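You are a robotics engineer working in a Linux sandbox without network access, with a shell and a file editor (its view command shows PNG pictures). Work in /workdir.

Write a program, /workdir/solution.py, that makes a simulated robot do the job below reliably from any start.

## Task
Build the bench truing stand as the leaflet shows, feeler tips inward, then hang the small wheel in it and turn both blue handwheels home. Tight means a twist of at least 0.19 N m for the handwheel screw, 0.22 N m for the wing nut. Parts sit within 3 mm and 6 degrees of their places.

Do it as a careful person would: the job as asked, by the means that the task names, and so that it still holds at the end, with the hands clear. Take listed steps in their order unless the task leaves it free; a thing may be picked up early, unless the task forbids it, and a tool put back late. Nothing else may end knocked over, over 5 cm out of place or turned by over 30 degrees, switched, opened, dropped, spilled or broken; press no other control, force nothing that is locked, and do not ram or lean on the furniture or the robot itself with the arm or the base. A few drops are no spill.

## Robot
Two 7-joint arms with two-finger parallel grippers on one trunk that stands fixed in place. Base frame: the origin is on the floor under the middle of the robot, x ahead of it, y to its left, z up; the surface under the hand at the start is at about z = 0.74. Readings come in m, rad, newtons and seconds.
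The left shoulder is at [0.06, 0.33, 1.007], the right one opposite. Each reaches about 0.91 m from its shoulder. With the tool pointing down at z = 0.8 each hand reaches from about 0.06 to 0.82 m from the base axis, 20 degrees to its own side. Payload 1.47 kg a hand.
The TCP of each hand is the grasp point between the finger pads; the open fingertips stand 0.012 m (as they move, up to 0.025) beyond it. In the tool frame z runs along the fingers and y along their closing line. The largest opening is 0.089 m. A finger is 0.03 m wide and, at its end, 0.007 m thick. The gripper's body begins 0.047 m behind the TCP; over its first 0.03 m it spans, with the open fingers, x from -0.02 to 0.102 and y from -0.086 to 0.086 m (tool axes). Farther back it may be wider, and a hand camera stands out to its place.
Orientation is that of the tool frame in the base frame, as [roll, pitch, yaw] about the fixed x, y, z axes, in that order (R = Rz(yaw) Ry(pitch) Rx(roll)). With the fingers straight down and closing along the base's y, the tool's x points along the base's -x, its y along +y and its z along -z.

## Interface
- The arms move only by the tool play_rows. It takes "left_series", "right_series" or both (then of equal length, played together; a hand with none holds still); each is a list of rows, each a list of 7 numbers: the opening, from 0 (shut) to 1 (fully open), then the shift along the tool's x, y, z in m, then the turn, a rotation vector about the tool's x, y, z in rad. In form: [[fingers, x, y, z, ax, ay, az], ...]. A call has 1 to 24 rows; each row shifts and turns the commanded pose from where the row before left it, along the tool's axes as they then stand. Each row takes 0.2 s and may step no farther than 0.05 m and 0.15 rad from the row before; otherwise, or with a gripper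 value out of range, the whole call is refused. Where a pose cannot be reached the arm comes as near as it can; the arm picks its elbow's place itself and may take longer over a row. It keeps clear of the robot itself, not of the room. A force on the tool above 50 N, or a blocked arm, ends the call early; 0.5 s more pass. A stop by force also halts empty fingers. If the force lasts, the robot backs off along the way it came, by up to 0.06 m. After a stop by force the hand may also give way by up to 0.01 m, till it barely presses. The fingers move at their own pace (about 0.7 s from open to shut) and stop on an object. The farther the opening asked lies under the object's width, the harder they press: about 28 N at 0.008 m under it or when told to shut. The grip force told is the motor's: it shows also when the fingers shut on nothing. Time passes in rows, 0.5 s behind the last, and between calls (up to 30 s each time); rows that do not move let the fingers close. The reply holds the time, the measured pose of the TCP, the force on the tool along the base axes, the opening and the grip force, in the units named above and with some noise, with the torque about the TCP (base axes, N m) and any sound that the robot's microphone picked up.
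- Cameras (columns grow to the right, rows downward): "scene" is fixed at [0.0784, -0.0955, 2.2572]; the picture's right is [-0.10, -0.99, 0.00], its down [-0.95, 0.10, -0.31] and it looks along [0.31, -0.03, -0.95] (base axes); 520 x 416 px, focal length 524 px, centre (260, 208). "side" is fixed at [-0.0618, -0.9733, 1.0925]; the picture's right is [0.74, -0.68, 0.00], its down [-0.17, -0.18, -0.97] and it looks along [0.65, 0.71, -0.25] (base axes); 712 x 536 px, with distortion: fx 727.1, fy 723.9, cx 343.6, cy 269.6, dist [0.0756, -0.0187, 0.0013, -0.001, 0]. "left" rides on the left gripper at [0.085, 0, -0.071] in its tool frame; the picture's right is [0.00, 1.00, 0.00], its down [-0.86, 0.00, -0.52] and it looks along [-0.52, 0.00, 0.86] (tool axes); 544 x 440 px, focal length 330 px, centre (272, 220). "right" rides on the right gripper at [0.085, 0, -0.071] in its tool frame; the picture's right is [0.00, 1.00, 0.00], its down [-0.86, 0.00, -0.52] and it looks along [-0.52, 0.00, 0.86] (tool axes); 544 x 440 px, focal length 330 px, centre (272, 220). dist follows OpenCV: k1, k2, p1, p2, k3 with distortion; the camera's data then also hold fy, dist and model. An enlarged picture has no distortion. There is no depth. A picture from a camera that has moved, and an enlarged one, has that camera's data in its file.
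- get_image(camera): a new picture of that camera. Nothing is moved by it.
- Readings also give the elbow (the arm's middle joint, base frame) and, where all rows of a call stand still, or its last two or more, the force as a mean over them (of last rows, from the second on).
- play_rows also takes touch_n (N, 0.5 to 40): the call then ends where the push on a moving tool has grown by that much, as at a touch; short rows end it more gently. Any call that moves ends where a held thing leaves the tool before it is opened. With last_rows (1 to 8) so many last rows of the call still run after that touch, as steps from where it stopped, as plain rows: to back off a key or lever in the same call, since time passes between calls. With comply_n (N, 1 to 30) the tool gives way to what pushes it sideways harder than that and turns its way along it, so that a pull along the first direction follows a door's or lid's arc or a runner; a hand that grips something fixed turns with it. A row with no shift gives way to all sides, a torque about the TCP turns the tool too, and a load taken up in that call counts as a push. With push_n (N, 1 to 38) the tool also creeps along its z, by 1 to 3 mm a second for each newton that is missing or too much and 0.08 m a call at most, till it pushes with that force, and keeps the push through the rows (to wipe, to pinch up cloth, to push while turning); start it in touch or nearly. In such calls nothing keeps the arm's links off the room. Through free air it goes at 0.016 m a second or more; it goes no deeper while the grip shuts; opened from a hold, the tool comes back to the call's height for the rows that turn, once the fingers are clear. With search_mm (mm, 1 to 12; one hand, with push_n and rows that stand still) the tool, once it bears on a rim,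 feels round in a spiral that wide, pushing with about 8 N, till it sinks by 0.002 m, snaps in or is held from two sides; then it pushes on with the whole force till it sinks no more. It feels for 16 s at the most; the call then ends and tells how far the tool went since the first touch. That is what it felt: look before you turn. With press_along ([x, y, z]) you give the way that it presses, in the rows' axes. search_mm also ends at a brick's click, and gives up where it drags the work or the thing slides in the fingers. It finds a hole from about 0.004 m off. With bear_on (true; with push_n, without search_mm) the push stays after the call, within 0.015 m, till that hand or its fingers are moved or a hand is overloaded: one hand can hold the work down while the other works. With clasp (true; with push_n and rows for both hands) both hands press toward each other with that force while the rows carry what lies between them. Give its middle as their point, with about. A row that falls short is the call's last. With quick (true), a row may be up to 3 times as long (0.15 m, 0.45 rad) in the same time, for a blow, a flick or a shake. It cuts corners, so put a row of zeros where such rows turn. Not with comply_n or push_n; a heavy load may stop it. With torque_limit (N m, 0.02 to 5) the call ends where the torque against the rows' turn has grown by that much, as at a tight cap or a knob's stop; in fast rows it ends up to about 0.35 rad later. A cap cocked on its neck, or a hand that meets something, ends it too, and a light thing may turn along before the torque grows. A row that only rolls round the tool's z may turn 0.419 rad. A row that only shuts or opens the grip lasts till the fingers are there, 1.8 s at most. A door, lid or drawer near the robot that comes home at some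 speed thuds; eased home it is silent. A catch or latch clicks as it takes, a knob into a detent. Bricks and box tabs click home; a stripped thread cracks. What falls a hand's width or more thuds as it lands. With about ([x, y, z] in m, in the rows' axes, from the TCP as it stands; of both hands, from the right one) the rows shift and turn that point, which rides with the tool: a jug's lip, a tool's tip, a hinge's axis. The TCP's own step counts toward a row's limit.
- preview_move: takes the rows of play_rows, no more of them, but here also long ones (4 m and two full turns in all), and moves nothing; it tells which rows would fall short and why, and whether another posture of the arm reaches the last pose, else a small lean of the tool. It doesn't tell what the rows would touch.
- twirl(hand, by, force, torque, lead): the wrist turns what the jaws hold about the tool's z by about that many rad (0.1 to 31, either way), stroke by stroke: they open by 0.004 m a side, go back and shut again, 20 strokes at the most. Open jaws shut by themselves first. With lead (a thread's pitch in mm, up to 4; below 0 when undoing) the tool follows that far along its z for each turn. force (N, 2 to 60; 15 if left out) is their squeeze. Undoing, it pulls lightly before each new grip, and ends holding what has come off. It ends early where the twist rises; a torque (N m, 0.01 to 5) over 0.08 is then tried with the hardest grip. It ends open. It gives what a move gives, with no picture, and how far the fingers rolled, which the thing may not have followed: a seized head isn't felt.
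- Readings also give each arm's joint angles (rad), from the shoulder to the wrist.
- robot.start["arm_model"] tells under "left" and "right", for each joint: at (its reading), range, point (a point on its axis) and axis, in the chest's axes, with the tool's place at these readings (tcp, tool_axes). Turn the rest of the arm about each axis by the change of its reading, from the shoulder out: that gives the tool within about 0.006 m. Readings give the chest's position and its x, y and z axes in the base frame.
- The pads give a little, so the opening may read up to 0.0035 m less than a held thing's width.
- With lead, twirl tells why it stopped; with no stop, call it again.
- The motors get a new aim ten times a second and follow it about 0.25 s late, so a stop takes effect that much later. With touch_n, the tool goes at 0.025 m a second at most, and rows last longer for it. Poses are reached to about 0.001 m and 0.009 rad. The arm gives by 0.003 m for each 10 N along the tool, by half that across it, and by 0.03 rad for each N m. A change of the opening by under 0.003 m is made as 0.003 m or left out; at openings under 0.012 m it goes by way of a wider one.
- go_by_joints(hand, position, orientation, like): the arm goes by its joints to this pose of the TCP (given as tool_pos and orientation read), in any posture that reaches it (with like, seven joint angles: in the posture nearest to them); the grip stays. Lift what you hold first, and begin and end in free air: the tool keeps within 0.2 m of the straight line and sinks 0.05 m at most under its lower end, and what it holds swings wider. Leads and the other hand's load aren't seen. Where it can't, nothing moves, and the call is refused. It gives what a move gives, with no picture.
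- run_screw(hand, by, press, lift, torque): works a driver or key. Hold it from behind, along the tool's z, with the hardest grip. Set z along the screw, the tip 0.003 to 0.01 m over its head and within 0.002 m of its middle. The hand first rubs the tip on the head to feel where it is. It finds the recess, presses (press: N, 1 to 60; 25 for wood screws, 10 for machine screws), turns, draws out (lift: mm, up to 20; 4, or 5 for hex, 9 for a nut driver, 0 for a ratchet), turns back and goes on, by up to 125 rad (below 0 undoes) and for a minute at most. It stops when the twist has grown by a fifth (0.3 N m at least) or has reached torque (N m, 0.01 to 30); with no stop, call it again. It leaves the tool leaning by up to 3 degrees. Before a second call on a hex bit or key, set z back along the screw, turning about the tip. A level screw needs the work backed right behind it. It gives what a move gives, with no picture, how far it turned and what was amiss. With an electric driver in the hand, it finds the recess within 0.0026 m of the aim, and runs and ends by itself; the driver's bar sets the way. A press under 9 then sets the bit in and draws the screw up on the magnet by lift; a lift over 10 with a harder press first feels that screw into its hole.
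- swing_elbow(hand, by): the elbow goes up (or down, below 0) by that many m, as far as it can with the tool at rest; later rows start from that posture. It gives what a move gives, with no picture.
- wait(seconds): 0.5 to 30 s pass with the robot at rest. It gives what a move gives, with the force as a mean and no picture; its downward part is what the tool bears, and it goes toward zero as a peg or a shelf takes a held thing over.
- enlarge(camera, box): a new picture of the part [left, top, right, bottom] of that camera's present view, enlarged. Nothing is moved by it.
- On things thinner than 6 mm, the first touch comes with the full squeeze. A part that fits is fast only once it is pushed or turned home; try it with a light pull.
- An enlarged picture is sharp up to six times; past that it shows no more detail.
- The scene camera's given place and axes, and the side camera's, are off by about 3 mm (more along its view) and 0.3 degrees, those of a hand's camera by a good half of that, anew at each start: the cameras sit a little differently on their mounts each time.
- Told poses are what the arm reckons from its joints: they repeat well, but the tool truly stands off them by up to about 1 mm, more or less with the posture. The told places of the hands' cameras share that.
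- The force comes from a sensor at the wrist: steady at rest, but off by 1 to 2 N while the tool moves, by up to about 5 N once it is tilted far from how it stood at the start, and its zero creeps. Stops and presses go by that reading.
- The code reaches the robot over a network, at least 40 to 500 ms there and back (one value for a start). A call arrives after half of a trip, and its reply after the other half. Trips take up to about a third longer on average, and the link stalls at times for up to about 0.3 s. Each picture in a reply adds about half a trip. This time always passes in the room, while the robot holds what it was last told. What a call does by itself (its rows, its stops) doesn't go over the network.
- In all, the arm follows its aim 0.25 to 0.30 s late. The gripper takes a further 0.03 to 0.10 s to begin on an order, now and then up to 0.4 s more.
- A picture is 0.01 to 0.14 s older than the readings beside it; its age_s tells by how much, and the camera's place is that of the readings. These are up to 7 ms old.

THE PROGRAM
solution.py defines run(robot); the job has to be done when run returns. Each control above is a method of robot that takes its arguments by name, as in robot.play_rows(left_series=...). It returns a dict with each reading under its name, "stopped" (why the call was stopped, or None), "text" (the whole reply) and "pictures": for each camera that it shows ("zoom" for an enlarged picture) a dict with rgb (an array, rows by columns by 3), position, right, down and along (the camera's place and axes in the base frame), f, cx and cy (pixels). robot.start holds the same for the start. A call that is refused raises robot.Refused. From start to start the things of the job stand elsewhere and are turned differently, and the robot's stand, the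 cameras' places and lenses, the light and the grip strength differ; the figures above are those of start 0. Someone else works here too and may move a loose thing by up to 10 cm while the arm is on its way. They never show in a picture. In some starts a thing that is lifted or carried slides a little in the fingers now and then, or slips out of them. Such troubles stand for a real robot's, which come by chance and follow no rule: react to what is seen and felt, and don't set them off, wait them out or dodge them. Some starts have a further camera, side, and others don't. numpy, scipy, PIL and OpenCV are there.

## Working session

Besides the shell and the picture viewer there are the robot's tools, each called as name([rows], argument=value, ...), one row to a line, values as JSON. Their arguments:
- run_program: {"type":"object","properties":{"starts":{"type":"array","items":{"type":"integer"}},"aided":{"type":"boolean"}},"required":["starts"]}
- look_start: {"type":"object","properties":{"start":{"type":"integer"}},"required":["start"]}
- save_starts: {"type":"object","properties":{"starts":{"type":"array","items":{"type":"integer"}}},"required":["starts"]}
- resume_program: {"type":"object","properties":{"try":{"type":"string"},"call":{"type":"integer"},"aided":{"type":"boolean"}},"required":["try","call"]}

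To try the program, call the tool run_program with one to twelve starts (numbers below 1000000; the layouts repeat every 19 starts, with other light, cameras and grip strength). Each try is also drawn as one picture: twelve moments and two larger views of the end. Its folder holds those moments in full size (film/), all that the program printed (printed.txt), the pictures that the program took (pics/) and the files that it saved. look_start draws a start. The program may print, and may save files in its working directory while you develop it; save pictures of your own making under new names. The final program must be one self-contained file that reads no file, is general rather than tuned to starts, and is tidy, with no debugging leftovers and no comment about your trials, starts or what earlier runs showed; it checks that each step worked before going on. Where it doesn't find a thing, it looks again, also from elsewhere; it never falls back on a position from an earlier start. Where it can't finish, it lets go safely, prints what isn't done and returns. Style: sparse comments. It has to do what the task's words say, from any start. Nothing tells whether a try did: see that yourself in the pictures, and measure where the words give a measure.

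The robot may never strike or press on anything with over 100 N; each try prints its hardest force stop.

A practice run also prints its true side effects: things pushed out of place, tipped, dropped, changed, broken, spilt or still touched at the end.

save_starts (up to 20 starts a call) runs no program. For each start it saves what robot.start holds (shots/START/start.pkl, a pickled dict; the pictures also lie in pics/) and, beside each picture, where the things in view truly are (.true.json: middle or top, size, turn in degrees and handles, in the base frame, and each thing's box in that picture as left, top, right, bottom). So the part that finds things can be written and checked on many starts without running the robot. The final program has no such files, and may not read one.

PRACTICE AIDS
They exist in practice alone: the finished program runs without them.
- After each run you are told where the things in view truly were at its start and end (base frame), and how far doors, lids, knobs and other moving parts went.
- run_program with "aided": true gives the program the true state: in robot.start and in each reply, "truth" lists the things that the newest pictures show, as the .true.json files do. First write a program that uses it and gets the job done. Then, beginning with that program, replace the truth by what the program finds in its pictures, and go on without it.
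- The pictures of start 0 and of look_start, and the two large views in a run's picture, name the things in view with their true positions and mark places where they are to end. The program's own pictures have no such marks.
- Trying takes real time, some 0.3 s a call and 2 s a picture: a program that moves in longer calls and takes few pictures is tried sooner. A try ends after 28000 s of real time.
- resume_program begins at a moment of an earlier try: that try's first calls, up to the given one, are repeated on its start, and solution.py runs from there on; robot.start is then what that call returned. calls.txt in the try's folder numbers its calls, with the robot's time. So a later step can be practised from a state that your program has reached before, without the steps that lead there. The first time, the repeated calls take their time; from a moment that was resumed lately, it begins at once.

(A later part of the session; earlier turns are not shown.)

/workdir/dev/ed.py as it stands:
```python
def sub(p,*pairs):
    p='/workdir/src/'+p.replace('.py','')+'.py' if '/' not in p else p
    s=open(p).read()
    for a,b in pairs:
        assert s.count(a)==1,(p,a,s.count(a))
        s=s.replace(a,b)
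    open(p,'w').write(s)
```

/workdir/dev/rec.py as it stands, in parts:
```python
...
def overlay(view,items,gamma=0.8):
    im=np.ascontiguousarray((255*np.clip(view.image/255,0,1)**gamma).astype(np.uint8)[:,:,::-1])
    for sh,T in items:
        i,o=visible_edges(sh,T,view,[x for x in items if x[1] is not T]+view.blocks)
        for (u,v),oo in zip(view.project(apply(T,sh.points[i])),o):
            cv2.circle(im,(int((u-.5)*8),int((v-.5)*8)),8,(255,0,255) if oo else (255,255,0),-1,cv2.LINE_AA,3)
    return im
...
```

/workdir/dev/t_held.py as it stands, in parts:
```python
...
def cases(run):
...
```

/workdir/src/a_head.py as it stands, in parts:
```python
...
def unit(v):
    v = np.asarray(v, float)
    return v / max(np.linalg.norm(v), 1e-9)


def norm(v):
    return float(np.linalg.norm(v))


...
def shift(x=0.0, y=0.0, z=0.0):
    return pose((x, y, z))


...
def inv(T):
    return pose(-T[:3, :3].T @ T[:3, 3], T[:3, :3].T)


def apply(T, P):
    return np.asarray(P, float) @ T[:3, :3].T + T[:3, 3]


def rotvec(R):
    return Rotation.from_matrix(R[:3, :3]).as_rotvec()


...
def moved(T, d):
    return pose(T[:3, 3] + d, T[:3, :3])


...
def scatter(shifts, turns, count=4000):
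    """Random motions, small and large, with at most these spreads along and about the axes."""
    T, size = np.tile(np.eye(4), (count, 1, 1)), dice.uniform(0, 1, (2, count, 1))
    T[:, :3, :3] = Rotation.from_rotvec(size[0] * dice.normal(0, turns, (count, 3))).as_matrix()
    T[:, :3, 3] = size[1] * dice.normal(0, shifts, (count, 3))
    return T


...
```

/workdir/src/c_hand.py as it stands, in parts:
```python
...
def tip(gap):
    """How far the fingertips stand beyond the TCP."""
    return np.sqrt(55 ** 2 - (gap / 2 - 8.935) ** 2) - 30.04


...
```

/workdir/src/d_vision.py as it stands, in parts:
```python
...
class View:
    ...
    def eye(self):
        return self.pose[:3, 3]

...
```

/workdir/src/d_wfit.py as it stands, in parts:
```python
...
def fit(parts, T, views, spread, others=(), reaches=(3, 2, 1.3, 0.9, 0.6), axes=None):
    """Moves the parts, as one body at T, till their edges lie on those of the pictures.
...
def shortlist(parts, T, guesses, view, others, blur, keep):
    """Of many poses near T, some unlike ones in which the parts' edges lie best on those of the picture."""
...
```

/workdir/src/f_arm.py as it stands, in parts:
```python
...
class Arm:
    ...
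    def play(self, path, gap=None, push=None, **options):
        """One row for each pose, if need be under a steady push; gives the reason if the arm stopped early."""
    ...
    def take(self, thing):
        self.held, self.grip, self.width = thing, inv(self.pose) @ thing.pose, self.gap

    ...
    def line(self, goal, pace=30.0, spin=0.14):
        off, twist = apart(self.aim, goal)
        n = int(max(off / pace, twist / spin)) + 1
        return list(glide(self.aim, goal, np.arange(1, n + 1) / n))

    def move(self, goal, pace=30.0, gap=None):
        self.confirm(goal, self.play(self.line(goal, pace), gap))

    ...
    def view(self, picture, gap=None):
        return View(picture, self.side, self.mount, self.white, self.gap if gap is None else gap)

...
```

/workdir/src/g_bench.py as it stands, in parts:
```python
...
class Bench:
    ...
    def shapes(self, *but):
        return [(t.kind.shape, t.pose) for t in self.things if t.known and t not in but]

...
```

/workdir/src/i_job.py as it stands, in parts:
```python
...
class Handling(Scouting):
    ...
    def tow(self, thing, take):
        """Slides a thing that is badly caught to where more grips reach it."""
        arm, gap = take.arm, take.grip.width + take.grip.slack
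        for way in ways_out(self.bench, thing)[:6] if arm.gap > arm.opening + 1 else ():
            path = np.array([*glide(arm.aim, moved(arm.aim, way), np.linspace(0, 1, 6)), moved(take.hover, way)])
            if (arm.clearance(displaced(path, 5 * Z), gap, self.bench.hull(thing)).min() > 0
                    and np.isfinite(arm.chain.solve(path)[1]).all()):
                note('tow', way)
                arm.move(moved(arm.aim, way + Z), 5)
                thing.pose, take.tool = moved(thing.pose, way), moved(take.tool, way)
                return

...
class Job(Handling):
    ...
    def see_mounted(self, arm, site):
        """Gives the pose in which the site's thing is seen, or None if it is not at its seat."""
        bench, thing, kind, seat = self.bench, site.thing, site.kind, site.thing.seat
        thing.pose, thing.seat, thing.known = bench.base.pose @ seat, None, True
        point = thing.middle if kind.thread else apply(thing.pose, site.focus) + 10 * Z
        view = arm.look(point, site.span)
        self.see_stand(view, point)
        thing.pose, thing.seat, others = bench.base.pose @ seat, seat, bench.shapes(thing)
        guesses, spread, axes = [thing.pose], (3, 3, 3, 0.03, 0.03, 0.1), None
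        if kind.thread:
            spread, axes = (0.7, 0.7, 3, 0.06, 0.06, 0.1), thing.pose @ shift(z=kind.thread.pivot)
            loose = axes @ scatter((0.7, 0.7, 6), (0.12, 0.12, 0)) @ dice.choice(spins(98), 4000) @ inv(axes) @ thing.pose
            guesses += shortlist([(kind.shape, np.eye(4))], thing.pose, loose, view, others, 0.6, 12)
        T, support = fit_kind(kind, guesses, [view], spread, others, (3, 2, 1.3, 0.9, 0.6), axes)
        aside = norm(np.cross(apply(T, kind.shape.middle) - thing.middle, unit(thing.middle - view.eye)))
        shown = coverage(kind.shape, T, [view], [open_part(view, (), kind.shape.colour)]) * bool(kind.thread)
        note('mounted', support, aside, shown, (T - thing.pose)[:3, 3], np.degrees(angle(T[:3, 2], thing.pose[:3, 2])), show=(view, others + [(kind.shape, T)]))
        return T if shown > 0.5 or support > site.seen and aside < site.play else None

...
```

```bash
cd /workdir/dev && python3 - <<'E'
from ed import sub
sub('i_job',
('''        aside = norm(np.cross(apply(T, kind.shape.middle) - thing.middle, unit(thing.middle - view.eye)))
''','''        off = apply(T, kind.shape.middle) - thing.middle
        aside = max(norm(np.cross(off, unit(thing.middle - view.eye))), 0.4 * norm(off))
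'''),
('''                arm.move(moved(arm.aim, way + Z), 5)
                thing.pose, take.tool = moved(thing.pose, way), moved(take.tool, way)
''','''                start = arm.pose
                arm.play(arm.line(moved(arm.aim, way + Z), 5))
                way = (arm.pose - start)[:3, 3] * (1, 1, 0)
                thing.pose, take.tool = moved(thing.pose, way), moved(take.tool, way)
'''))
E
cd ..; ./lg 039:89 20 75 150 | cut -c1-250; ./mm 3 0.8 039_start89/ov_004[0-9]* 039_start89/ov_005* 039_start89/ov_003[3-9]*
```

```text
20 relocate upright 0.74 (0.5 0.5 0) 0.10; 
28 gripped upright 40.80 (-0.4 0.2 0) (0.6 0 -0.1); 
33 held 0.30 0.39 (-4.3 -1.2 17.4) (0.2 0.9 0.1); stand 0.62 (0.5 0.7 0.3) 0.26; aim (1 0 18.2); 
35 held 0.48 0.41 (-0.3 -0.3 -0) (-0.1 0.1 -0.1); stand 0.57 (-0.4 0.2 -0.1) -0.14; aim (-0.1 -0.1 -0.3); 
38 in 3.19 (-0.2 -0.7 3.2) (0.2 -0.3 -2.3); 
41 wiggled 3.19 (-0.4 -0.9 3.2) (-0.4 0 -1.8); 
43 reply play_rows  {'heard': 'thud'}; 
44 stand 0.81 (0.6 0.1 0.7) 0.01; mounted 0.03 0.15 0.00 (-0.7 1 -2.2) 0.60; TROUBLE the upright is not at its place; === site trouble; 
47 seek upright (456 111 850) [(((434 -4 824)), ((1 -0 0.1)))]; plan upright right 41 False; 
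53 relocate upright 0.53 (1.4 -2.1 0) 0.26; 
59 gripped upright 26.00 (-0.2 0.3 0.7) (-0.3 -1.2 1.1); 
63 held 0.63 0.78 (-0.1 0 0.4) (-0.4 -4 -0.1); 
68 set down True (19 18 17 15.7) (0.6 -0.1 -1.2) (1.3 -0.4 -3.8); 
71 relocate upright 0.67 (-0.4 -0.8 -0) 0.64; plan upright left 3 True; back off 40 (0.9 -0.3 0.4) -14.46; 
['ov_0044_mounted.png', 'ov_0047_seek.png', 'ov_0053_relocate.png', 'ov_0033_aim.png', 'ov_0035_aim.png']
```

View /tmp/m.png

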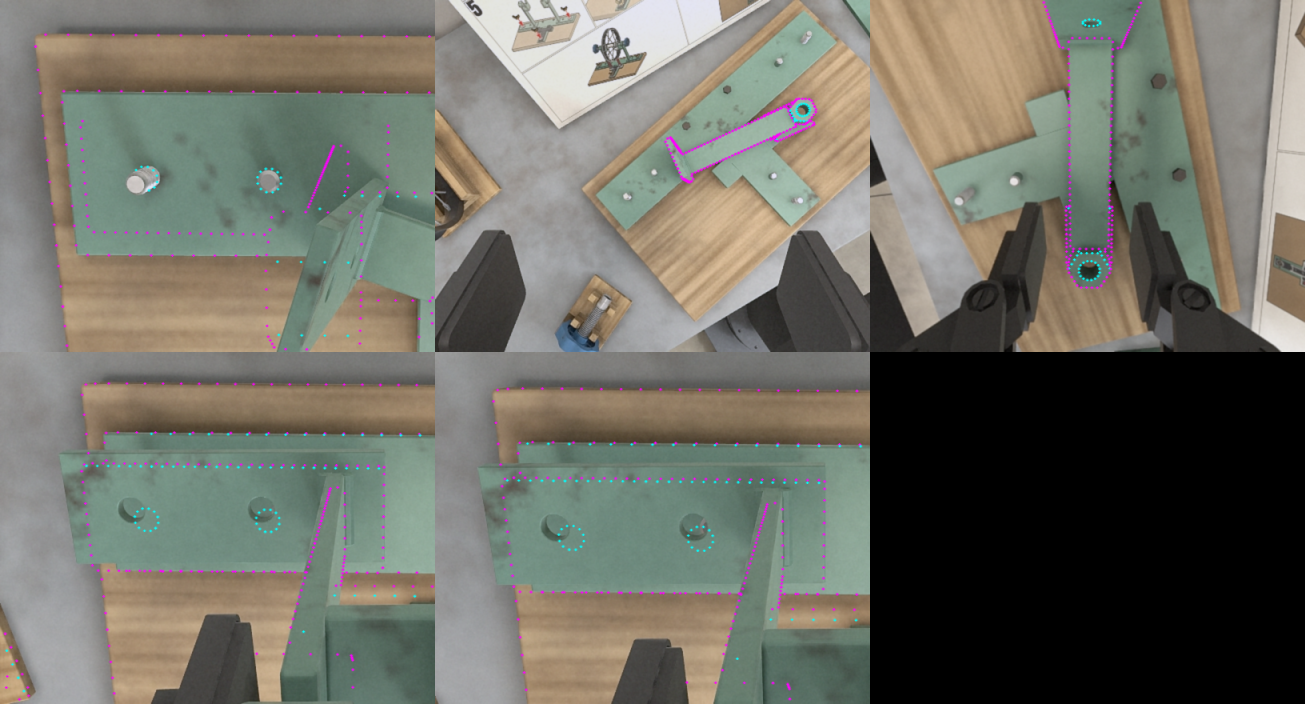

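```bash
cd /workdir && sed -n 1,203p src/d_wfit.py
```

```text
def pulls(shape, T, view, seen, reach):
    """Edge points, how their misses change as they move, the misses, their trust, and the outline found and due."""
    i, outline = seen
    P, normal, miss, strength, weight = match_edges(shape, T, view, i, outline, reach)
    scale = view.scale(P.mean(0))
    Q = (P - view.eye) @ view.pose[:3, :3]
    slope = view.f / Q[:, 2:] * np.c_[normal, -np.sum(normal * Q[:, :2], 1) / Q[:, 2]] @ view.pose[:3, :3].T
    sure = strength * weight / (1 + (miss / max(0.6 * reach * scale, 0.6)) ** 2) ** 2 / max(1, 0.24 * scale) ** 2
    due = weight * (outline == 2)
    return P, slope, miss, sure, np.array([np.sum((strength * due)[np.abs(miss) < max(1.2, 0.6 * scale)]), due.sum()])


def levers(P, slope, axes):
    return np.c_[slope @ axes[:3, :3], np.cross(P - axes[:3, 3], slope) @ axes[:3, :3]]


def nudge(step):
    return pose(step[:3]) @ turn(step[3:])


def fit(parts, T, views, spread, others=(), reaches=(3, 2, 1.3, 0.9, 0.6), axes=None):
    """Moves the parts, as one body at T, till their edges lie on those of the pictures.

    `spread` tells how far it may plausibly shift along and turn about the axes of the pose `axes`.
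    Gives the pose and the share of its outline that the pictures bear out.
    """
    axes = pose(apply(T @ parts[0][1], parts[0][0].middle)) if axes is None else axes
    trust, gone, seen = 1 / np.square(spread), np.zeros(6), {}
    for number, reach in enumerate(reaches):
        H, b, outline = np.diag(trust), -trust * gone, np.array([0.0, 8.0])
        for (v, view), (k, (shape, offset)) in itertools.product(enumerate(views), enumerate(parts)):
            if number % 3 == 0:
                rest = [(s, T @ at) for s, at in parts[:k] + parts[k + 1:]]
                seen[v, k] = visible_edges(shape, T @ offset, view, [*others, *rest, *view.blocks])
            if len(seen[v, k][0]) > 3:
                P, slope, miss, sure, share = pulls(shape, T @ offset, view, seen[v, k], reach)
                J = levers(P, slope, axes)
                H, b, outline = H + J.T @ (J * sure[:, None]), b + J.T @ (sure * miss), outline + share
        step = np.linalg.solve(H, b)
        T = axes @ nudge(step) @ inv(axes) @ T
        axes, gone = moved(axes, axes[:3, :3] @ step[:3]), gone + step
    return T, outline[0] / outline[1]


def adjust(things, views, mounts):
    """Fits the cameras' seats on the hands, the level things' places and each view's stance to all pictures at once."""
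    sides, seats = list(mounts), dict(mounts)
    spread = [(1.7, 1.7, 2.5, 0.005, 0.005, 0.006)] * len(sides) + [(9, 9, 0.1, 0.002, 0.002, 0.1)] * len(things)
    trust = 1 / np.square(spread + [(0.5, 0.5, 0.5, 0.001, 0.001, 0.001)] * len(views))
    gone = np.zeros(trust.shape)
    for reach in (5, 3.5, 2.5, 1.5, 1, 0.8, 0.8):
        H, b = np.diag(trust.ravel()), -(trust * gone).ravel()
        placed = [(t.kind.shape, t.pose) for t in things]
        for v, view in enumerate(views, len(spread)):
            for k, (shape, T) in enumerate(placed + [(s, view.tool @ at) for s, at in fingers(view.gap)]):
                loose = k < len(placed)
                seen = visible_edges(shape, T, view, placed[:k] + placed[k + 1:] + view.blocks if loose else ())
                if len(seen[0]) > 3 and shape.colour != 'paper':
                    P, slope, miss, sure, _ = pulls(shape, T, view, seen, reach if loose else reach / 2.5)
                    J = np.zeros((len(P), *trust.shape))
                    J[:, sides.index(view.side)] = -levers(P, slope, view.pose)
                    if loose:
                        J[:, len(sides) + k] = levers(P, slope, pose(things[k].middle))
                        J[:, v] = -levers(P, slope, view.tool)
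                    J, sure = J.reshape(len(P), -1), sure * (1 if loose else 0.2)
                    H, b = H + J.T @ (J * sure[:, None]), b + J.T @ (sure * miss)
        gone += (steps := np.linalg.solve(H, b).reshape(-1, 6))
        seats = {side: seats[side] @ nudge(step) for side, step in zip(sides, steps)}
        for thing, step in zip(things, steps[len(sides):]):
            thing.pose = pose(thing.middle) @ nudge(step) @ pose(-thing.middle) @ thing.pose
        for view, step in zip(views, steps[len(spread):]):
            view.tool, view.mount = view.tool @ nudge(step), seats[view.side]
    return seats


def fit_kind(kind, guesses, views, spread, others, reaches, axes=None):
    """The best fit from any of the guesses; the first of them is preferred."""
    fits = [fit([(kind.shape, np.eye(4))], T, views, spread, others, reaches, axes) for T in guesses]
    return max(fits, key=lambda c: c[1] + 0.1 * (c is fits[0]))


def grain_of(image):
    """The edges of a picture, as complex numbers with twice the angle of their normals."""
    light = np.log(image + 25)
    slope = cv2.Sobel(light, cv2.CV_32F, 1, 0) + 1j * cv2.Sobel(light, cv2.CV_32F, 0, 1)
    return np.sum(slope ** 2, 2) / (np.sum(np.abs(slope) ** 2, 2) + 0.15)


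def shortlist(parts, T, guesses, view, others, blur, keep):
    """Of many poses near T, some unlike ones in which the parts' edges lie best on those of the picture."""
    rows = []
    for k, (shape, at) in enumerate(parts):
        rest = [(s, T @ offset) for s, offset in parts[:k] + parts[k + 1:]]
        i, outline = visible_edges(shape, T @ at, view, [*others, *rest, *view.blocks])
        rows += list(np.c_[apply(at, shape.points[i]), shape.tangents[i] @ at[:3, :3].T, shape.weights[i] * (1 + outline)])
    if len(rows) < 8:
        return []
    P, tangents, weight = np.split(np.array(rows[::len(rows) // 250 + 1]), (3, 6), 1)
    uv, ahead = (view.project(Q @ guesses[:, :3, :3].transpose(0, 2, 1) + guesses[:, None, :3, 3])
                 for Q in (P, P + 0.1 * tangents))
    along, blur = (ahead - uv) @ (1, 1j) + 1e-9, blur * view.scale(apply(T, P.mean(0)))
    grain = grain_of(cv2.GaussianBlur(view.image, (0, 0), 0.4 * blur))
    grain = sample(cv2.GaussianBlur(np.dstack([grain.real, grain.imag]), (0, 0), blur), uv) @ (1, 1j)
    score, best = -(np.real(grain * np.abs(along) ** 2 / along ** 2) * view.inside(uv)) @ weight[:, 0], []
    for _ in range(keep):
        best.append(score.argmax())
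        score[np.linalg.norm(uv - uv[best[-1]], axis=2).mean(1) < 2.5 * blur] = -np.inf
    return list(guesses[best])


def in_phase(kind, T, views, others):
    """The pose T, turned so that the lobes of a round thing lie as in the pictures."""
    if len(kind.phases) == 1:
        return T
    return max((fit_kind(kind, [T @ spin], views, (3, 3, 3, 0.03, 0.03, 0.03), others, (3, 2, 1.2)) + (T @ spin,)
                for spin in kind.phases), key=lambda c: c[1])[2]


def silhouette(shape, T, project, size, colour=None):
    """2 where the thing has that colour, 1 over the rest of it."""
    mask = np.zeros(size[::-1], np.uint8)
    corners = np.clip(16 * (project(apply(T, shape.corners)) - 0.5), -1e5, 1e5).astype(np.int32)
    outlines = np.split(corners, np.cumsum([len(piece.corners) for piece in shape.solids]))
    for value, k in sorted((1 + (piece.colour == colour), k) for k, piece in enumerate(shape.solids)):
        cv2.fillConvexPoly(mask, cv2.convexHull(outlines[k]), value, shift=4)
    return mask


def open_part(view, others, colour):
    """1 where the picture shows neither the fingers nor a known thing that could pass for this colour."""
    mask = np.bitwise_or(*(silhouette(shape, T, view.project, view.size) for shape, T in view.blocks))
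    for shape, T in others:
        for shade in {colour, 'paper'} & set(shape.colours):
            mask |= silhouette(shape, T, view.project, view.size, shade) // 2
    return np.float32(1 - cv2.dilate(mask, np.ones((3, 3), np.uint8)))


def coverage(shape, T, views, free, about=False):
    """The share of the thing's main colour that the pictures show where it is due, or else round about it."""
    due = (silhouette(shape, T, view.project, view.size, shape.colour) for view in views)
    due = [(cv2.dilate(d, np.ones((15, 15))) * (d == 0) > 0 if about else d == 2) * f for d, f in zip(due, free)]
    return sum(np.sum(d * view.likeness(shape.colour)) for d, view in zip(due, views)) / (sum(map(np.sum, due)) + 1)


def fill(shape, T, usual, view):
    """How much of its colour a held thing at T explains, against the area that it shows in its usual pose."""
    free = 1 - np.bitwise_or(*(silhouette(s, view.tool @ at, view.project, view.size) for s, at in fingers(view.gap)))
    due, area = ((silhouette(shape, U, view.project, view.size, shape.colour) == 2) & (free > 0) for U in (T, usual))
    return np.sum(view.likeness(shape.colour)[due] - 0.4) / (area.sum() + 200)


def blobs(kind, view, free, z):
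    """Patches of this kind's colour: their size against the thing's, and their place if they lie at height z."""
    mask = (view.likeness(kind.shape.colour) * free > 0.5).astype(np.uint8)
    _, _, stats, middles = cv2.connectedComponentsWithStats(cv2.morphologyEx(mask, cv2.MORPH_CLOSE, np.ones((3, 3))))
    places = view.on_plane(middles[1:] + 0.5, z)
    shares = [area / (view.scale(p) * kind.shape.radius) ** 2 for area, p in zip(stats[1:, 4], places)]
    return [(share, p) for p, share in zip(places, shares) if 0.04 < share < 5]


def sweep(kind, view, free, seed, rests, span, yaws=None, keep=2):
    """Tries each rest at each yaw within `span` of the seed, on a level plane laid into the picture."""
    shape = kind.shape
    cell = float(np.clip(shape.radius / 22, 0.7, 5))
    height = seed[2] + apply(rests[0], shape.core)[2]
    margin, reach = int(1.5 * shape.radius / cell) + 4, int(span / cell) + 1
    grid = seed[:2] + cell * np.stack(np.meshgrid(*[np.arange(-margin - reach, margin + reach + 1)] * 2), 2)
    uv = view.project(np.dstack([grid, np.full(grid.shape[:2], height)]))
    blur = max(0.4 * cell * view.scale(seed), 0.3)
    grain = grain_of(sample(cv2.GaussianBlur(view.image, (0, 0), blur), uv))
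    like = sample(cv2.GaussianBlur(view.likeness(shape.colour), (0, 0), blur), uv)
    size, side = [fft.next_fast_len(len(grid), True)] * 2, 2 * margin + 1
    field = fft.rfft2(np.float32([grain.real, grain.imag, like - 0.3] * (view.inside(uv, 2) * sample(free, uv))), size)

    def project(Q):
        return (view.on_plane(view.project(Q), height)[:, :2] - seed[:2]) / cell + margin + 0.5

    found, step = [], 4.5 * cell / shape.radius
    for number, rest in enumerate(rests):
        period = 2 * PI / np.sum(kind.twins[:, :3, :3] @ rest[2, :3] @ rest[2, :3] > 0.9999)
        for yaw in np.arange(0, period, step) if yaws is None else yaws:
            T = level(*seed, yaw) @ rest
            whole = silhouette(shape, T, project, (side, side), shape.colour).astype(np.float32)
            mask, soft = np.maximum(whole - 1, 0), cv2.GaussianBlur(np.sqrt(whole), (0, 0), 1.0)
            rim = cv2.Sobel(soft, cv2.CV_32F, 1, 0) + 1j * cv2.Sobel(soft, cv2.CV_32F, 0, 1)
            rim = rim ** 2 / (np.abs(rim) + 1e-3) / (np.abs(rim).sum() + 1)
            halo = cv2.dilate(mask, np.ones((7, 7))) - mask
            fill = mask / (mask.sum() + 1) - 0.7 * halo / (halo.sum() + 1)
            template = fft.rfft2(np.float32([rim.real, rim.imag, fill]), size)
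            response = fft.irfft2(np.sum(field * template.conj(), 0), size)[:2 * reach + 1, :2 * reach + 1].copy()
            for _ in range(keep if span > 2 * shape.radius else 1):
                _, score, _, at = cv2.minMaxLoc(response)
                found.append((score - 0.01 * number, moved(T, cell * np.r_[np.array(at) - reach, 0])))
                cv2.circle(response, at, int(shape.radius / cell), -1, -1)
    best = []
    for score, T in sorted(found, key=lambda c: -c[0]):
        if len(best) < keep and not any(kind.alike(T, U, 0.5 * shape.radius, 0.5) for _, U in best):
            best.append((score, T))
    if yaws is None:
        for k, (_, T) in enumerate(best):
            p = np.r_[apply(T, shape.core)[:2], seed[2]]
            best[k] = sweep(kind, view, free, p, [moved(T, -p)], 6 * cell, step * np.linspace(-0.9, 0.9, 7), 1)[0]
    return best
```

```bash
cd /workdir && cat src/d_vision.py; cat dev/t_held3.py
```

```text
# ---------------------------------------------------------------- pictures

class View:
    """A picture from a hand's camera."""

    def __init__(self, picture, side, mount, white, gap):
        self.side, self.tool, self.mount, self.gap = side, camera_of(picture) @ inv(MOUNT), mount, gap
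        self.f, self.centre = float(picture['f']), np.array([picture['cx'], picture['cy']], float)
        self.image = cv2.GaussianBlur(np.asarray(picture['rgb'], np.float32), (0, 0), 0.6) / np.float32(white)
        self.size = np.array(self.image.shape[1::-1])
        self.maps = {}

    @property
    def pose(self):
        return self.tool @ self.mount

    @property
    def blocks(self):
        return [(shape, self.tool @ at) for shape, at in fingers(self.gap, FINGER_ROOM)]

    @property
    def eye(self):
        return self.pose[:3, 3]

    def project(self, P):
        Q = (np.asarray(P, float) - self.eye) @ self.pose[:3, :3]
        return self.centre + self.f * Q[..., :2] / np.maximum(Q[..., 2:], 1.0)

    def scale(self, p):
        return self.f / max(np.dot(p - self.eye, self.pose[:3, 2]), 20.0)

    def on_plane(self, uv, z):
        uv = np.asarray(uv, float)
        ray = np.concatenate([(uv - self.centre) / self.f, np.ones(uv.shape[:-1] + (1,))], -1) @ self.pose[:3, :3].T
        return self.eye + ray * (z - self.eye[2]) / np.minimum(ray[..., 2:], -1e-3)

    def inside(self, uv, margin=0):
        return np.all((uv >= margin) & (uv <= self.size - margin), axis=-1)

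    def shows(self, p, margin=0):
        return np.dot(p - self.eye, self.pose[:3, 2]) > 40 and self.inside(self.project(p), margin * self.scale(p))

    def likeness(self, colour):
        if colour not in self.maps:
            self.maps[colour] = colour_map(self.image, colour)
        return self.maps[colour]


def camera_of(picture):
    axes = np.column_stack([picture['right'], picture['down'], picture['along']])
    return pose(1000 * np.asarray(picture['position']), Rotation.from_matrix(axes).as_matrix())


def sample(image, uv):
    uv = (uv - 0.5).astype(np.float32)
    return cv2.remap(image, uv[..., 0], uv[..., 1], cv2.INTER_LINEAR, borderMode=cv2.BORDER_REPLICATE)


def ramp(x, a, b):
    return np.clip((x - a) / (b - a), 0, 1)


VIVID = 'red', 'blue', 'brass'


def colour_map(image, colour):
    """How much each pixel looks like that material, from 0 to 1; the bench's grey is about 128."""
    r, g, b = np.log(np.moveaxis(image, 2, 0) + 6)
    if colour == 'green':
        return ramp(g - r, 0.06, 0.18) * ramp(g - b, -0.05, 0.05)
    if colour == 'red':
        return ramp((r - g) - np.abs(g - b), 0.2, 0.5)
    if colour == 'blue':
        return ramp(b - r, 0.25, 0.45) * ramp(b - g, 0.0, 0.1)
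    if colour == 'brass':
        return ramp((g - b) - (r - g), 0.3, 0.55) * ramp(r - g, 0.0, 0.1)
    if colour == 'wood':
        return ramp(r - b, 0.2, 0.4) * ramp(r - g, 0.6, 0.45) * ramp(r - g, 0.05, 0.12)
    if colour == 'black':
        return ramp(np.maximum(np.maximum(r, g), b), 4.65, 4.25) * ramp(np.abs(r - b), 0.6, 0.35)
    if colour == 'paper':
        return ramp(g, 4.95, 5.2) * ramp(r - b, 0.4, 0.25)
    if colour == 'steel':
        return ramp(np.abs(r - b), 0.4, 0.2) * ramp(g - r, 0.18, 0.06) * ramp(g, 3.9, 4.3)
    return np.ones_like(g)


def share_of(colour, view, points):
    uv = view.project(points)
    return float(np.mean(sample(view.likeness(colour), uv[None]) * view.inside(uv)))


def white_of(pictures):
    """The colour of the grey bench in these pictures, over 128."""
    pixels = np.vstack([cv2.blur(np.asarray(p['rgb'], np.float32), (5, 5))[::4, ::4].reshape(-1, 3) for p in pictures])
    r, g, b = np.log(pixels.T + 1)
    grey = (pixels.max(1) > 55) & (pixels.max(1) < 235) & (np.abs(g - (r + b) / 2) < 0.07) & (b - r < 0.35)
    if grey.sum() < 200:
        return np.ones(3)
    grey &= r - b <= np.percentile((r - b)[grey], 45)
    return np.median(pixels[grey], 0) / 128


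def visible_edges(shape, T, view, others):
    """The numbers of the edge points in view, and for each 0 on a crease, 1 before the thing itself, 2 on its outline."""
    eye = apply(inv(T), view.eye)
    ray = eye - shape.points
    ray /= np.linalg.norm(ray, axis=1)[:, None]
    f1, f2 = np.sum(ray * shape.n1, 1), np.sum(ray * shape.n2, 1)
    outline = f1 * f2 < 0
    crease = (np.minimum(f1, f2) > 0.1) & ~shape.smooth
    i = np.flatnonzero(outline | crease)
    i = i[view.inside(view.project(apply(T, shape.points[i])), 3)]
    out = shape.n1[i] + shape.n2[i]
    lifted = shape.points[i] + 0.5 * ray[i] + 0.15 * out / np.linalg.norm(out, axis=1)[:, None]
    shown = ~shape.hides(eye, lifted)
    i, lifted = i[shown], lifted[shown]
    for other, at in others:
        shown = ~other.hides(apply(inv(at), view.eye), apply(inv(at) @ T, lifted))
        i, lifted = i[shown], lifted[shown]
    behind = lifted - 2 * shape.radius * ray[i]
    return i, outline[i] * (2 - shape.hides(eye, behind + (lifted - shape.points[i])))


def match_edges(shape, T, view, i, outline, reach):
    """Looks across each edge for its picture: gives points, normals, offsets in pixels, strengths."""
    P = apply(T, shape.points[i])
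    uv = view.project(P)
    along = view.project(P + 0.1 * shape.tangents[i] @ T[:3, :3].T) - uv
    stretch = np.linalg.norm(along, axis=1) + 1e-9
    along /= stretch[:, None]
    normal = along[:, ::-1] * (1, -1)
    outward = view.project(P + 0.1 * (shape.n1[i] + shape.n2[i]) @ T[:3, :3].T) - uv
    normal *= np.where(np.sum(normal * outward, 1) < 0, -1, 1)[:, None]
    scale = view.scale(P.mean(0))
    sigma = max(reach * scale, 1.0)
    pitch = max(0.5, sigma / 6)
    k = int(2.2 * sigma / pitch) + 6
    steps = np.arange(-k, k + 1) * pitch
    line = uv[:, None] + steps[None, :, None] * normal[:, None]
    profile = sum(sample(view.image, line + s * along[:, None]) for s in (-1.5, 0, 1.5)) / 3
    w = max(1, int(round(1 / pitch)))
    change = np.zeros(profile.shape[:2], np.float32)
    a, b = profile[:, 2 * w:], profile[:, :-2 * w]
    change[:, w:-w] = np.linalg.norm(a - b, axis=2) / (np.linalg.norm(a + b, axis=2) / 2 + 60)
    own = np.empty_like(change)
    for colour in set(shape.colours[i]):
        rows = shape.colours[i] == colour
        own[rows] = sample(view.likeness(colour), line[rows])
    far = max(1, int(round(2 / pitch)))
    within, without = np.roll(own, far, 1), np.roll(own, -far, 1)
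    plain = (outline == 2) & ~np.isin(shape.colours[i], ('any', 'steel'))
    fits = np.where(outline[:, None], (0.15 + 0.85 * within) * (1 - 0.6 * without * plain[:, None]),
                    0.05 + 0.35 * np.maximum(within, without))
    fits[outline == 1] *= 0.7
    strength = change ** 2 / (change ** 2 + 0.05 ** 2) * fits * view.inside(line, 1)
    peak = (change >= np.roll(change, 1, 1)) & (change > np.roll(change, -1, 1))
    peak[:, :far + 1] = peak[:, -far - 1:] = False
    best = np.argmax(peak * strength * np.sqrt(change) * np.exp(-0.5 * (steps / sigma) ** 2), 1)
    best = np.clip(best, 1, len(steps) - 2)
    rows = np.arange(len(i))
    lo, mid, hi = change[rows, best - 1], change[rows, best], change[rows, best + 1]
    offset = steps[best] + pitch * np.clip(0.5 * (lo - hi) / np.minimum(lo - 2 * mid + hi, -1e-6), -1, 1)
    weight = shape.weights[i] * np.minimum(1, stretch / (0.1 * scale))
    return P, normal, offset, (peak * strength)[rows, best], weight

from t_held import *
import lib
ims=[]
for a in sys.argv[1:]:
    last=-9
    for n,job,arm,view,m in cases(a):
        k=arm.held.kind
        if not (k is NUT and arm.gap<6) or (a[-2:]=='56' and n>300): continue
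        if n<last+30: continue
        last=n
        T0=view.tool@arm.grip; pads=view.tool@shift(z=tip(arm.gap)-6)
        free=1-np.bitwise_or(*(silhouette(s,view.tool@at,view.project,view.size) for s,at in fingers(view.gap)))
        W=np.float32(free*(view.likeness('brass')-0.4))
        def score(T): return float(np.sum(W[silhouette(k.shape,T,view.project,view.size)>0]))
        def P(x,z,t): return pads@shift(x,0,z)@turn(Y,t)@inv(pads)@T0
        area=np.sum(free*silhouette(k.shape,T0,view.project,view.size)); s0=score(T0)/area
        G=[(score(P(x,z,t))/area,x,z,t) for x in np.arange(-3,3.1,1) for z in np.arange(-3,7,1.5) for t in np.arange(-.3,.31,.1)]; b=max(G)
        print(a[-2:],n,'s0 %.2f best %.2f x %.0f z %.1f t %.1f'%(s0,*b),'by z',np.array([max(g[0] for g in G if g[2]==z) for z in np.arange(-3,7,1.5)]),'by t',np.array([max(g[0] for g in G if abs(g[3]-t)<.01) for t in np.arange(-.3,.31,.1)]),flush=True)
        c=view.project(apply(T0,(0,0,10))).astype(int); o=overlay(view,[(k.shape,T0)]); L=np.dstack([128+200*W]*3).clip(0,255).astype(np.uint8)
        cv2.imwrite('/tmp/h3_%s_%04d.png'%(a[-2:],n),np.hstack([o[140:,c[0]-50:c[0]+50],L[140:,c[0]-50:c[0]+50]]))
```

```bash
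cd /workdir/dev && cat t_held.py; cat > t_tmp.py <<'E'
from t_held import *
for n,job,arm,view,m in cases('039_start89'):
    if n>40: break
    k=arm.held.kind; T0=view.tool@arm.grip; pads=view.tool@shift(z=tip(arm.gap)-6); others=job.bench.shapes(arm.held); parts=[(k.shape,np.eye(4))]
    print(n,k.name,'tool z',view.tool[:3,2], 'grip',inv(arm.grip)[:3,3])
    res=[]
    S=scatter((6,1,8),(0.1,0.15,0.1),20000)
    for U in shortlist(parts,T0,pads@S@inv(pads)@T0,view,others,1.0,25):
        U,s=fit(parts,U,[view],(3,1,3,0.03,0.05,0.03),others,(3,2,1.2,0.8,0.5,0.4),pads)
        c=inv(pads)@U@inv(T0)@pads; res.append((s,c[:3,3],np.degrees(rotvec(c)),U))
    res.sort(key=lambda r:-r[0])
    for r in res[:6]: print('  %.2f'%r[0],r[1],r[2])
    cv2.imwrite('/tmp/a%d.png'%n,np.hstack([overlay(view,[(k.shape,T0)]),overlay(view,[(k.shape,res[0][3])])]))
E
python3 t_tmp.py
```

```text
from lib import *
import re,os
exec(open('/workdir/dev/rec.py').read(),globals())
OLD={'upright':grips((-82.7, 0, 145), X, -Z, 40.6, 17, (0, -15, 15, -30, 30, -45, 45, -60, 60))+ grips((-71, 0, 85), Y, -Z, 25.8, 10, (-110, -90, -70, -55, 55, 70, 90, 110), cost=1, mounts=False),
 'feeler':[g for g in grips((0, 0, 60), Y, -Z, 10, 10, (0, -15, 15, -30, 30, -45, 45)) if angle((g.pose @ MOUNT)[:3, 3] - 60 * Z, Z) > 0.4],
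 'wheel':grips((102, 0, 0), Z, -X, 25.4, 13, (0, -20, 20, -40, 40)),'handwheel':grips((0, 0, 0), Y, Z, 54, 8, (0, -25, 25, -35, 35, -50, 50, -70, 70, -90, 90))}
OLD['upright']=[g for g in OLD['upright'] if room(g.pose @ hand_hull(g.width + g.slack), UPRIGHT.hull).min() > 0]
def cases(run):
    d=glob.glob('/workdir/runs/'+run)[0]; S={s['n']:s for s in load_shots(run)}; sts=sorted((int(f.split('_')[-1][:-4]),f) for f in glob.glob(d+'/state_*pkl'))
    for l in open(d+'/log.txt'):
        m=re.search(r'\] plan (.*?) (left|right) (\d+)',l)
        if m: k,side,g=KINDS[m.group(1)],m.group(2),int(m.group(3))
        m=re.search(r'\[(\d+) .*\] held ([\d.]+) ([\d.]+) (.*)',l)
        if m:
            n=int(m.group(1)); job=job_of([f for c,f in sts if c<=n][-1][14:]); arm=job.arms[side=='right']; s=S[n]
            arm.readings.update(s['rd']); view=arm.view(s['pic']); G=(OLD.get(k.name,k.grips) if run<'035' else k.grips)[g]
            th=job.bench.loose(k)[0]; [setattr(t,'known',False) for t in job.bench.loose(k)]; arm.held=th; arm.grip=inv(G.pose)
            yield n,job,arm,view,m
if __name__=='__main__':
  for a in sys.argv[1:]:
    run,*ks=a.split(':'); ims=[]
    for n,job,arm,view,m in cases(run):
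        k=arm.held.kind
        if ks and not any(k.name.startswith(x) for x in ks): continue
        t0=time.time(); out=[]; import lib; lib.note=lambda *a,**kw:out.append(a); sup=job.see_held(arm,view); o=out[-1]
        if (max(o[1],o[2])<0.4 and k is not NUT) or o[2]>o[1]+0.1 or abs(sup-max(float(m.group(2)),float(m.group(3))))>0.12:
            print(run[-2:],n,k.name[:4],'old',m.group(2),m.group(3),'new %.2f %.2f'%o[1:3],o[3].round(1),o[4].round(),'%.1fs'%(time.time()-t0),flush=True)
            cv2.imwrite('/tmp/hd_%s_%04d.png'%(run[-2:],n),overlay(view,[(k.shape,arm.held.pose)]))
33 upright tool z [ 0.26  0.05 -0.96] grip [-82.7   -0.06 144.78]
  0.41 [ 0.58 -0.3   1.79] [0.35 6.79 0.16]
  0.40 [ 1.05 -0.27  1.3 ] [0.21 6.49 0.46]
  0.40 [ 1.16 -0.26  1.21] [0.15 6.44 0.61]
  0.37 [3.46 0.35 2.84] [0.52 5.17 0.57]
  0.37 [-1.93 -1.   -0.01] [-0.09  8.04  0.29]
  0.36 [ 0.79 -0.28  2.49] [ 0.62  3.69 -0.6 ]
35 upright tool z [ 0.25  0.04 -0.97] grip [-82.7   -0.06 144.78]
  0.46 [ 6.21  0.74 -4.68] [0.71 2.49 0.15]
  0.42 [ 4.65  0.27 -7.66] [0.73 3.65 0.69]
  0.39 [ 0.76 -0.32  1.52] [0.26 6.96 0.42]
  0.39 [ 1.14 -0.26  1.05] [0.19 6.86 0.41]
  0.35 [ 0.38 -0.63 -3.03] [-0.39  7.93  0.07]
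  0.34 [6.84 1.27 5.34] [0.99 3.61 0.78]
```

```bash
cd /workdir/dev && python3 -c "
import cv2,numpy as np
cv2.imwrite('/tmp/m.png',np.vstack([cv2.imread('/tmp/a33.png'),cv2.imread('/tmp/a35.png')]))"
```

```text
(no output)
```

View /tmp/m.png

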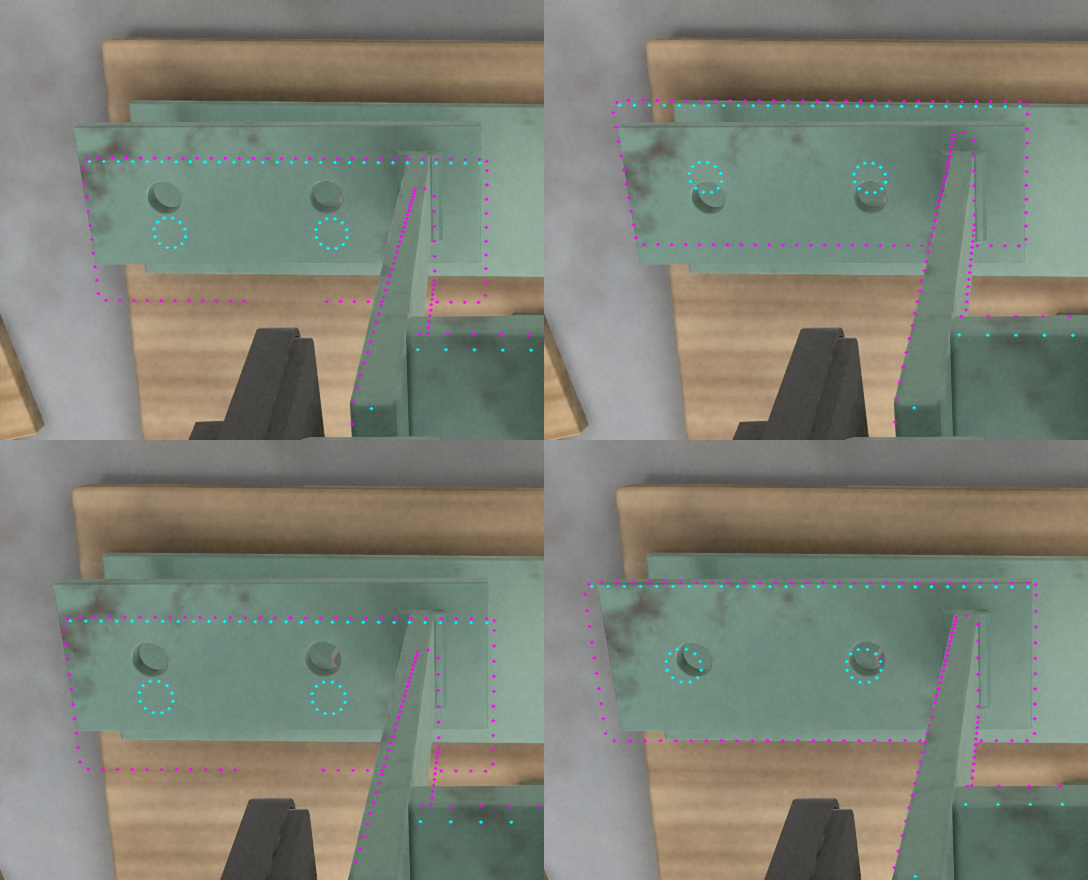

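```bash
cd /workdir && sed -n 1,151p src/b_shape.py
```

```text
# ---------------------------------------------------------------- shapes

ALONG_X = frame((0, 0, 0), X, Y)
ALONG_Y = frame((0, 0, 0), -Y, X)


class Piece:
    """A convex solid and its edges: rows of start, end, the two faces' normals, and 'only as outline'."""

    def __init__(self, corners, planes, edges, colour, hull=None):
        self.corners, self.planes, self.edges, self.colour, self.hull = corners, planes, edges, colour, hull


def block(x0, x1, y0, y1, z0, z1):
    """A box, as the matrix that maps the cube from -1 to 1 onto it."""
    return pose(((x0 + x1) / 2, (y0 + y1) / 2, (z0 + z1) / 2), np.diag([x1 - x0, y1 - y0, z1 - z0]) / 2)


def bottom(boxes):
    return np.min(boxes[:, 2, 3] - np.abs(boxes[:, 2, :3]).sum(1))


def peaks(boxes):
    return boxes[:, 2, 3] + np.abs(boxes[:, 2, :3]).sum(1)


def room(moving, fixed, cap=40.0):
    """For each of the moving boxes about the least distance from the fixed ones; below 0 where they overlap."""
    A, B = (np.ascontiguousarray(M.reshape(-1, 4, 4)[:, :3].transpose(1, 2, 0), np.float32) for M in (moving, fixed))
    least, near = np.full(A.shape[2], cap, np.float32), True
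    for a, b in zip(A, B):
        near = near & (np.abs(a[3, :, None] - b[3]) - np.abs(b[:3]).sum(0) < cap + np.abs(a[:3]).sum(0)[:, None])
    i, j = np.nonzero(near)
    A, B = A[..., i], B[..., j]
    a, b = np.linalg.norm(A[:, :3], axis=0), np.linalg.norm(B[:, :3], axis=0)
    R = np.einsum('kin,kjn->ijn', A[:, :3] / a, B[:, :3] / b)
    t, S = np.einsum('kin,kn->in', A[:, :3] / a, B[:, 3] - A[:, 3]), np.abs(R)
    faces = np.maximum(np.abs(t) - a - (S * b).sum(1), np.abs((R * t[:, None]).sum(0)) - b - (S * a[:, None]).sum(0))
    p, q, a, t = [1, 2, 0], [2, 0, 1], a[:, None], t[:, None]
    edges = np.abs(t[q] * R[p] - t[p] * R[q]) - a[p] * S[q] - a[q] * S[p] - b[p] * S[:, q] - b[q] * S[:, p]
    edges = np.where(S < 0.999, edges / np.sqrt(np.maximum(1 - S * S, 1e-3)), -1e3)
    np.minimum.at(least, i, np.maximum(faces.max(0), edges.max((0, 1))))
    return least.reshape(moving.shape[:-2])


def prism(outline, z0, z1, colour, T=None, taper=1.0, upper=None, smooth=False, drawn=True):
    T = np.eye(4) if T is None else T
    outline = np.asarray(outline, float)
    n, middle, after = len(outline), outline.mean(0), np.roll(outline, -1, 0)
    upper = middle + (outline - middle) * taper if upper is None else np.asarray(upper, float)
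    if np.sum(outline[:, 0] * after[:, 1] - outline[:, 1] * after[:, 0]) < 0:
        outline, upper = outline[::-1], upper[::-1]
    low, top = apply(T, np.c_[outline, np.full(n, z0)]), apply(T, np.c_[upper, np.full(n, z1)])
    low2, top2 = np.roll(low, -1, 0), np.roll(top, -1, 0)
    sides = np.cross(low2 - low, top - low)
    sides /= np.linalg.norm(sides, axis=1)[:, None]
    up = np.tile(T[:3, 2], (n, 1))
    normals, on = np.vstack([sides, -up[0], up[0]]), np.vstack([low, low[0], top[0]])
    edges = np.vstack([np.c_[low, low2, sides, -up, np.zeros(n)], np.c_[top, top2, sides, up, np.zeros(n)],
                       np.c_[low, top, sides, np.roll(sides, 1, 0), np.full(n, smooth)]])
    (x0, y0), (x1, y1) = outline.min(0), outline.max(0)
    return Piece(np.vstack([low, top]), np.c_[normals, np.sum(normals * on, 1)], edges[:3 * n * drawn], colour,
                 T @ block(x0, x1, y0, y1, z0, z1))


def oblong(x0, x1, y0, y1):
    return [(x0, y0), (x1, y0), (x1, y1), (x0, y1)]


def box(x0, x1, y0, y1, z0, z1, colour, **more):
    return prism(oblong(x0, x1, y0, y1), z0, z1, colour, **more)


def circle(r, n, x=0.0, y=0.0, phase=0.0):
    a = phase + np.arange(n) * 2 * PI / n
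    return np.c_[x + r * np.cos(a), y + r * np.sin(a)]


def rod(r, z0, z1, colour, x=0.0, y=0.0, n=20, **more):
    return prism(circle(r * (1 + 3.3 / n ** 2), n, x, y), z0, z1, colour, smooth=True, **more)


def mark(outline, z, colour, T=None, facing=1):
    """The rim of a hole in a flat face."""
    T = np.eye(4) if T is None else T
    a = apply(T, np.c_[outline, np.full(len(outline), z)])
    up = np.tile(facing * T[:3, 2], (len(a), 1))
    return Piece(a[:0], None, np.c_[a, np.roll(a, -1, 0), up, up, np.zeros(len(a))], colour)


def hoop(r0, r1, half, colour, n=36):
    pieces, a = [], np.arange(n + 1) * 2 * PI / n
    grow = 1 + 3.3 / n ** 2
    for i in range(n):
        u, v = np.array([np.cos(a[i:i + 2]), np.sin(a[i:i + 2])]).T * grow
        piece = prism([r0 * u, r1 * u, r1 * v, r0 * v], -half, half, colour)
        piece.edges = piece.edges[[1, 3, 5, 7]]
        pieces.append(piece)
    return pieces


class Shape:
    """A thing made of convex pieces, with points along its edges."""

    def __init__(self, pieces, step=4.0):
        self.solids = [p for p in pieces if p.planes is not None]
        self.planes = np.vstack([p.planes for p in self.solids])
        self.starts = np.cumsum([0] + [len(p.planes) for p in self.solids[:-1]])
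        self.corners = np.vstack([p.corners for p in self.solids])
        self.middle = (self.corners.min(0) + self.corners.max(0)) / 2
        self.radius = np.linalg.norm(self.corners - self.middle, axis=1).max()
        self.colour = pieces[0].colour
        main = np.vstack([p.corners for p in self.solids if p.colour == self.colour])
        self.core = (main.min(0) + main.max(0)) / 2
        edges = np.vstack([p.edges for p in pieces])
        colours = np.concatenate([[p.colour] * len(p.edges) for p in pieces])
        length = np.linalg.norm(edges[:, 3:6] - edges[:, :3], axis=1)
        count = np.maximum(1, np.round(length / step)).astype(int)
        self.index = np.repeat(np.arange(len(edges)), count)
        self.share = np.concatenate([(np.arange(k) + 0.5) / k for k in count])
        e = edges[self.index]
        P, n1, n2 = e[:, :3] + self.share[:, None] * (e[:, 3:6] - e[:, :3]), e[:, 6:9], e[:, 9:12]
        sharp = np.sum(n1 * n2, 1) < 0.5
        beyond = self.depth(P + 0.4 * (n1 + n2)) < 0
        seam = (self.depth(P + 0.4 * n1 - 0.15 * n2) < 0) | (self.depth(P + 0.4 * n2 - 0.15 * n1) < 0)
        keep = ~(sharp & seam & ~beyond) & (self.depth(P) > -0.3)
        self.index, self.share, e = self.index[keep], self.share[keep], e[keep]
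        self.points, self.n1, self.n2, self.smooth = P[keep], n1[keep], n2[keep], e[:, 12] > 0
        self.tangents = (e[:, 3:6] - e[:, :3]) / length[self.index, None]
        self.weights = np.minimum(1.0, (length / count)[self.index] / step)
        self.colours = colours[self.index]

    def depth(self, P):
        """About the distance of each point from the surface; below 0 inside."""
        d = P @ self.planes[:, :3].T - self.planes[:, 3]
        return np.maximum.reduceat(d, self.starts, axis=1).min(1)

    def hides(self, eye, P):
        ray = P - eye
        t = np.clip(ray @ (self.middle - eye) / np.sum(ray * ray, 1), 0, 1)
        near = np.linalg.norm(eye + t[:, None] * ray - self.middle, axis=1) < self.radius
        hidden = np.zeros(len(P), bool)
        if near.any():
            rate = (ray[near] @ self.planes[:, :3].T).astype(np.float32)
            t = (self.planes[:, 3] - self.planes[:, :3] @ eye).astype(np.float32) / np.where(rate == 0, 1e-9, rate)
            enter = np.maximum.reduceat(np.where(rate < 0, t, 0), self.starts, axis=1)
            leave = np.minimum.reduceat(np.where(rate >= 0, t, 1), self.starts, axis=1)
            hidden[near] = (enter < leave).any(1)
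        return hidden
```

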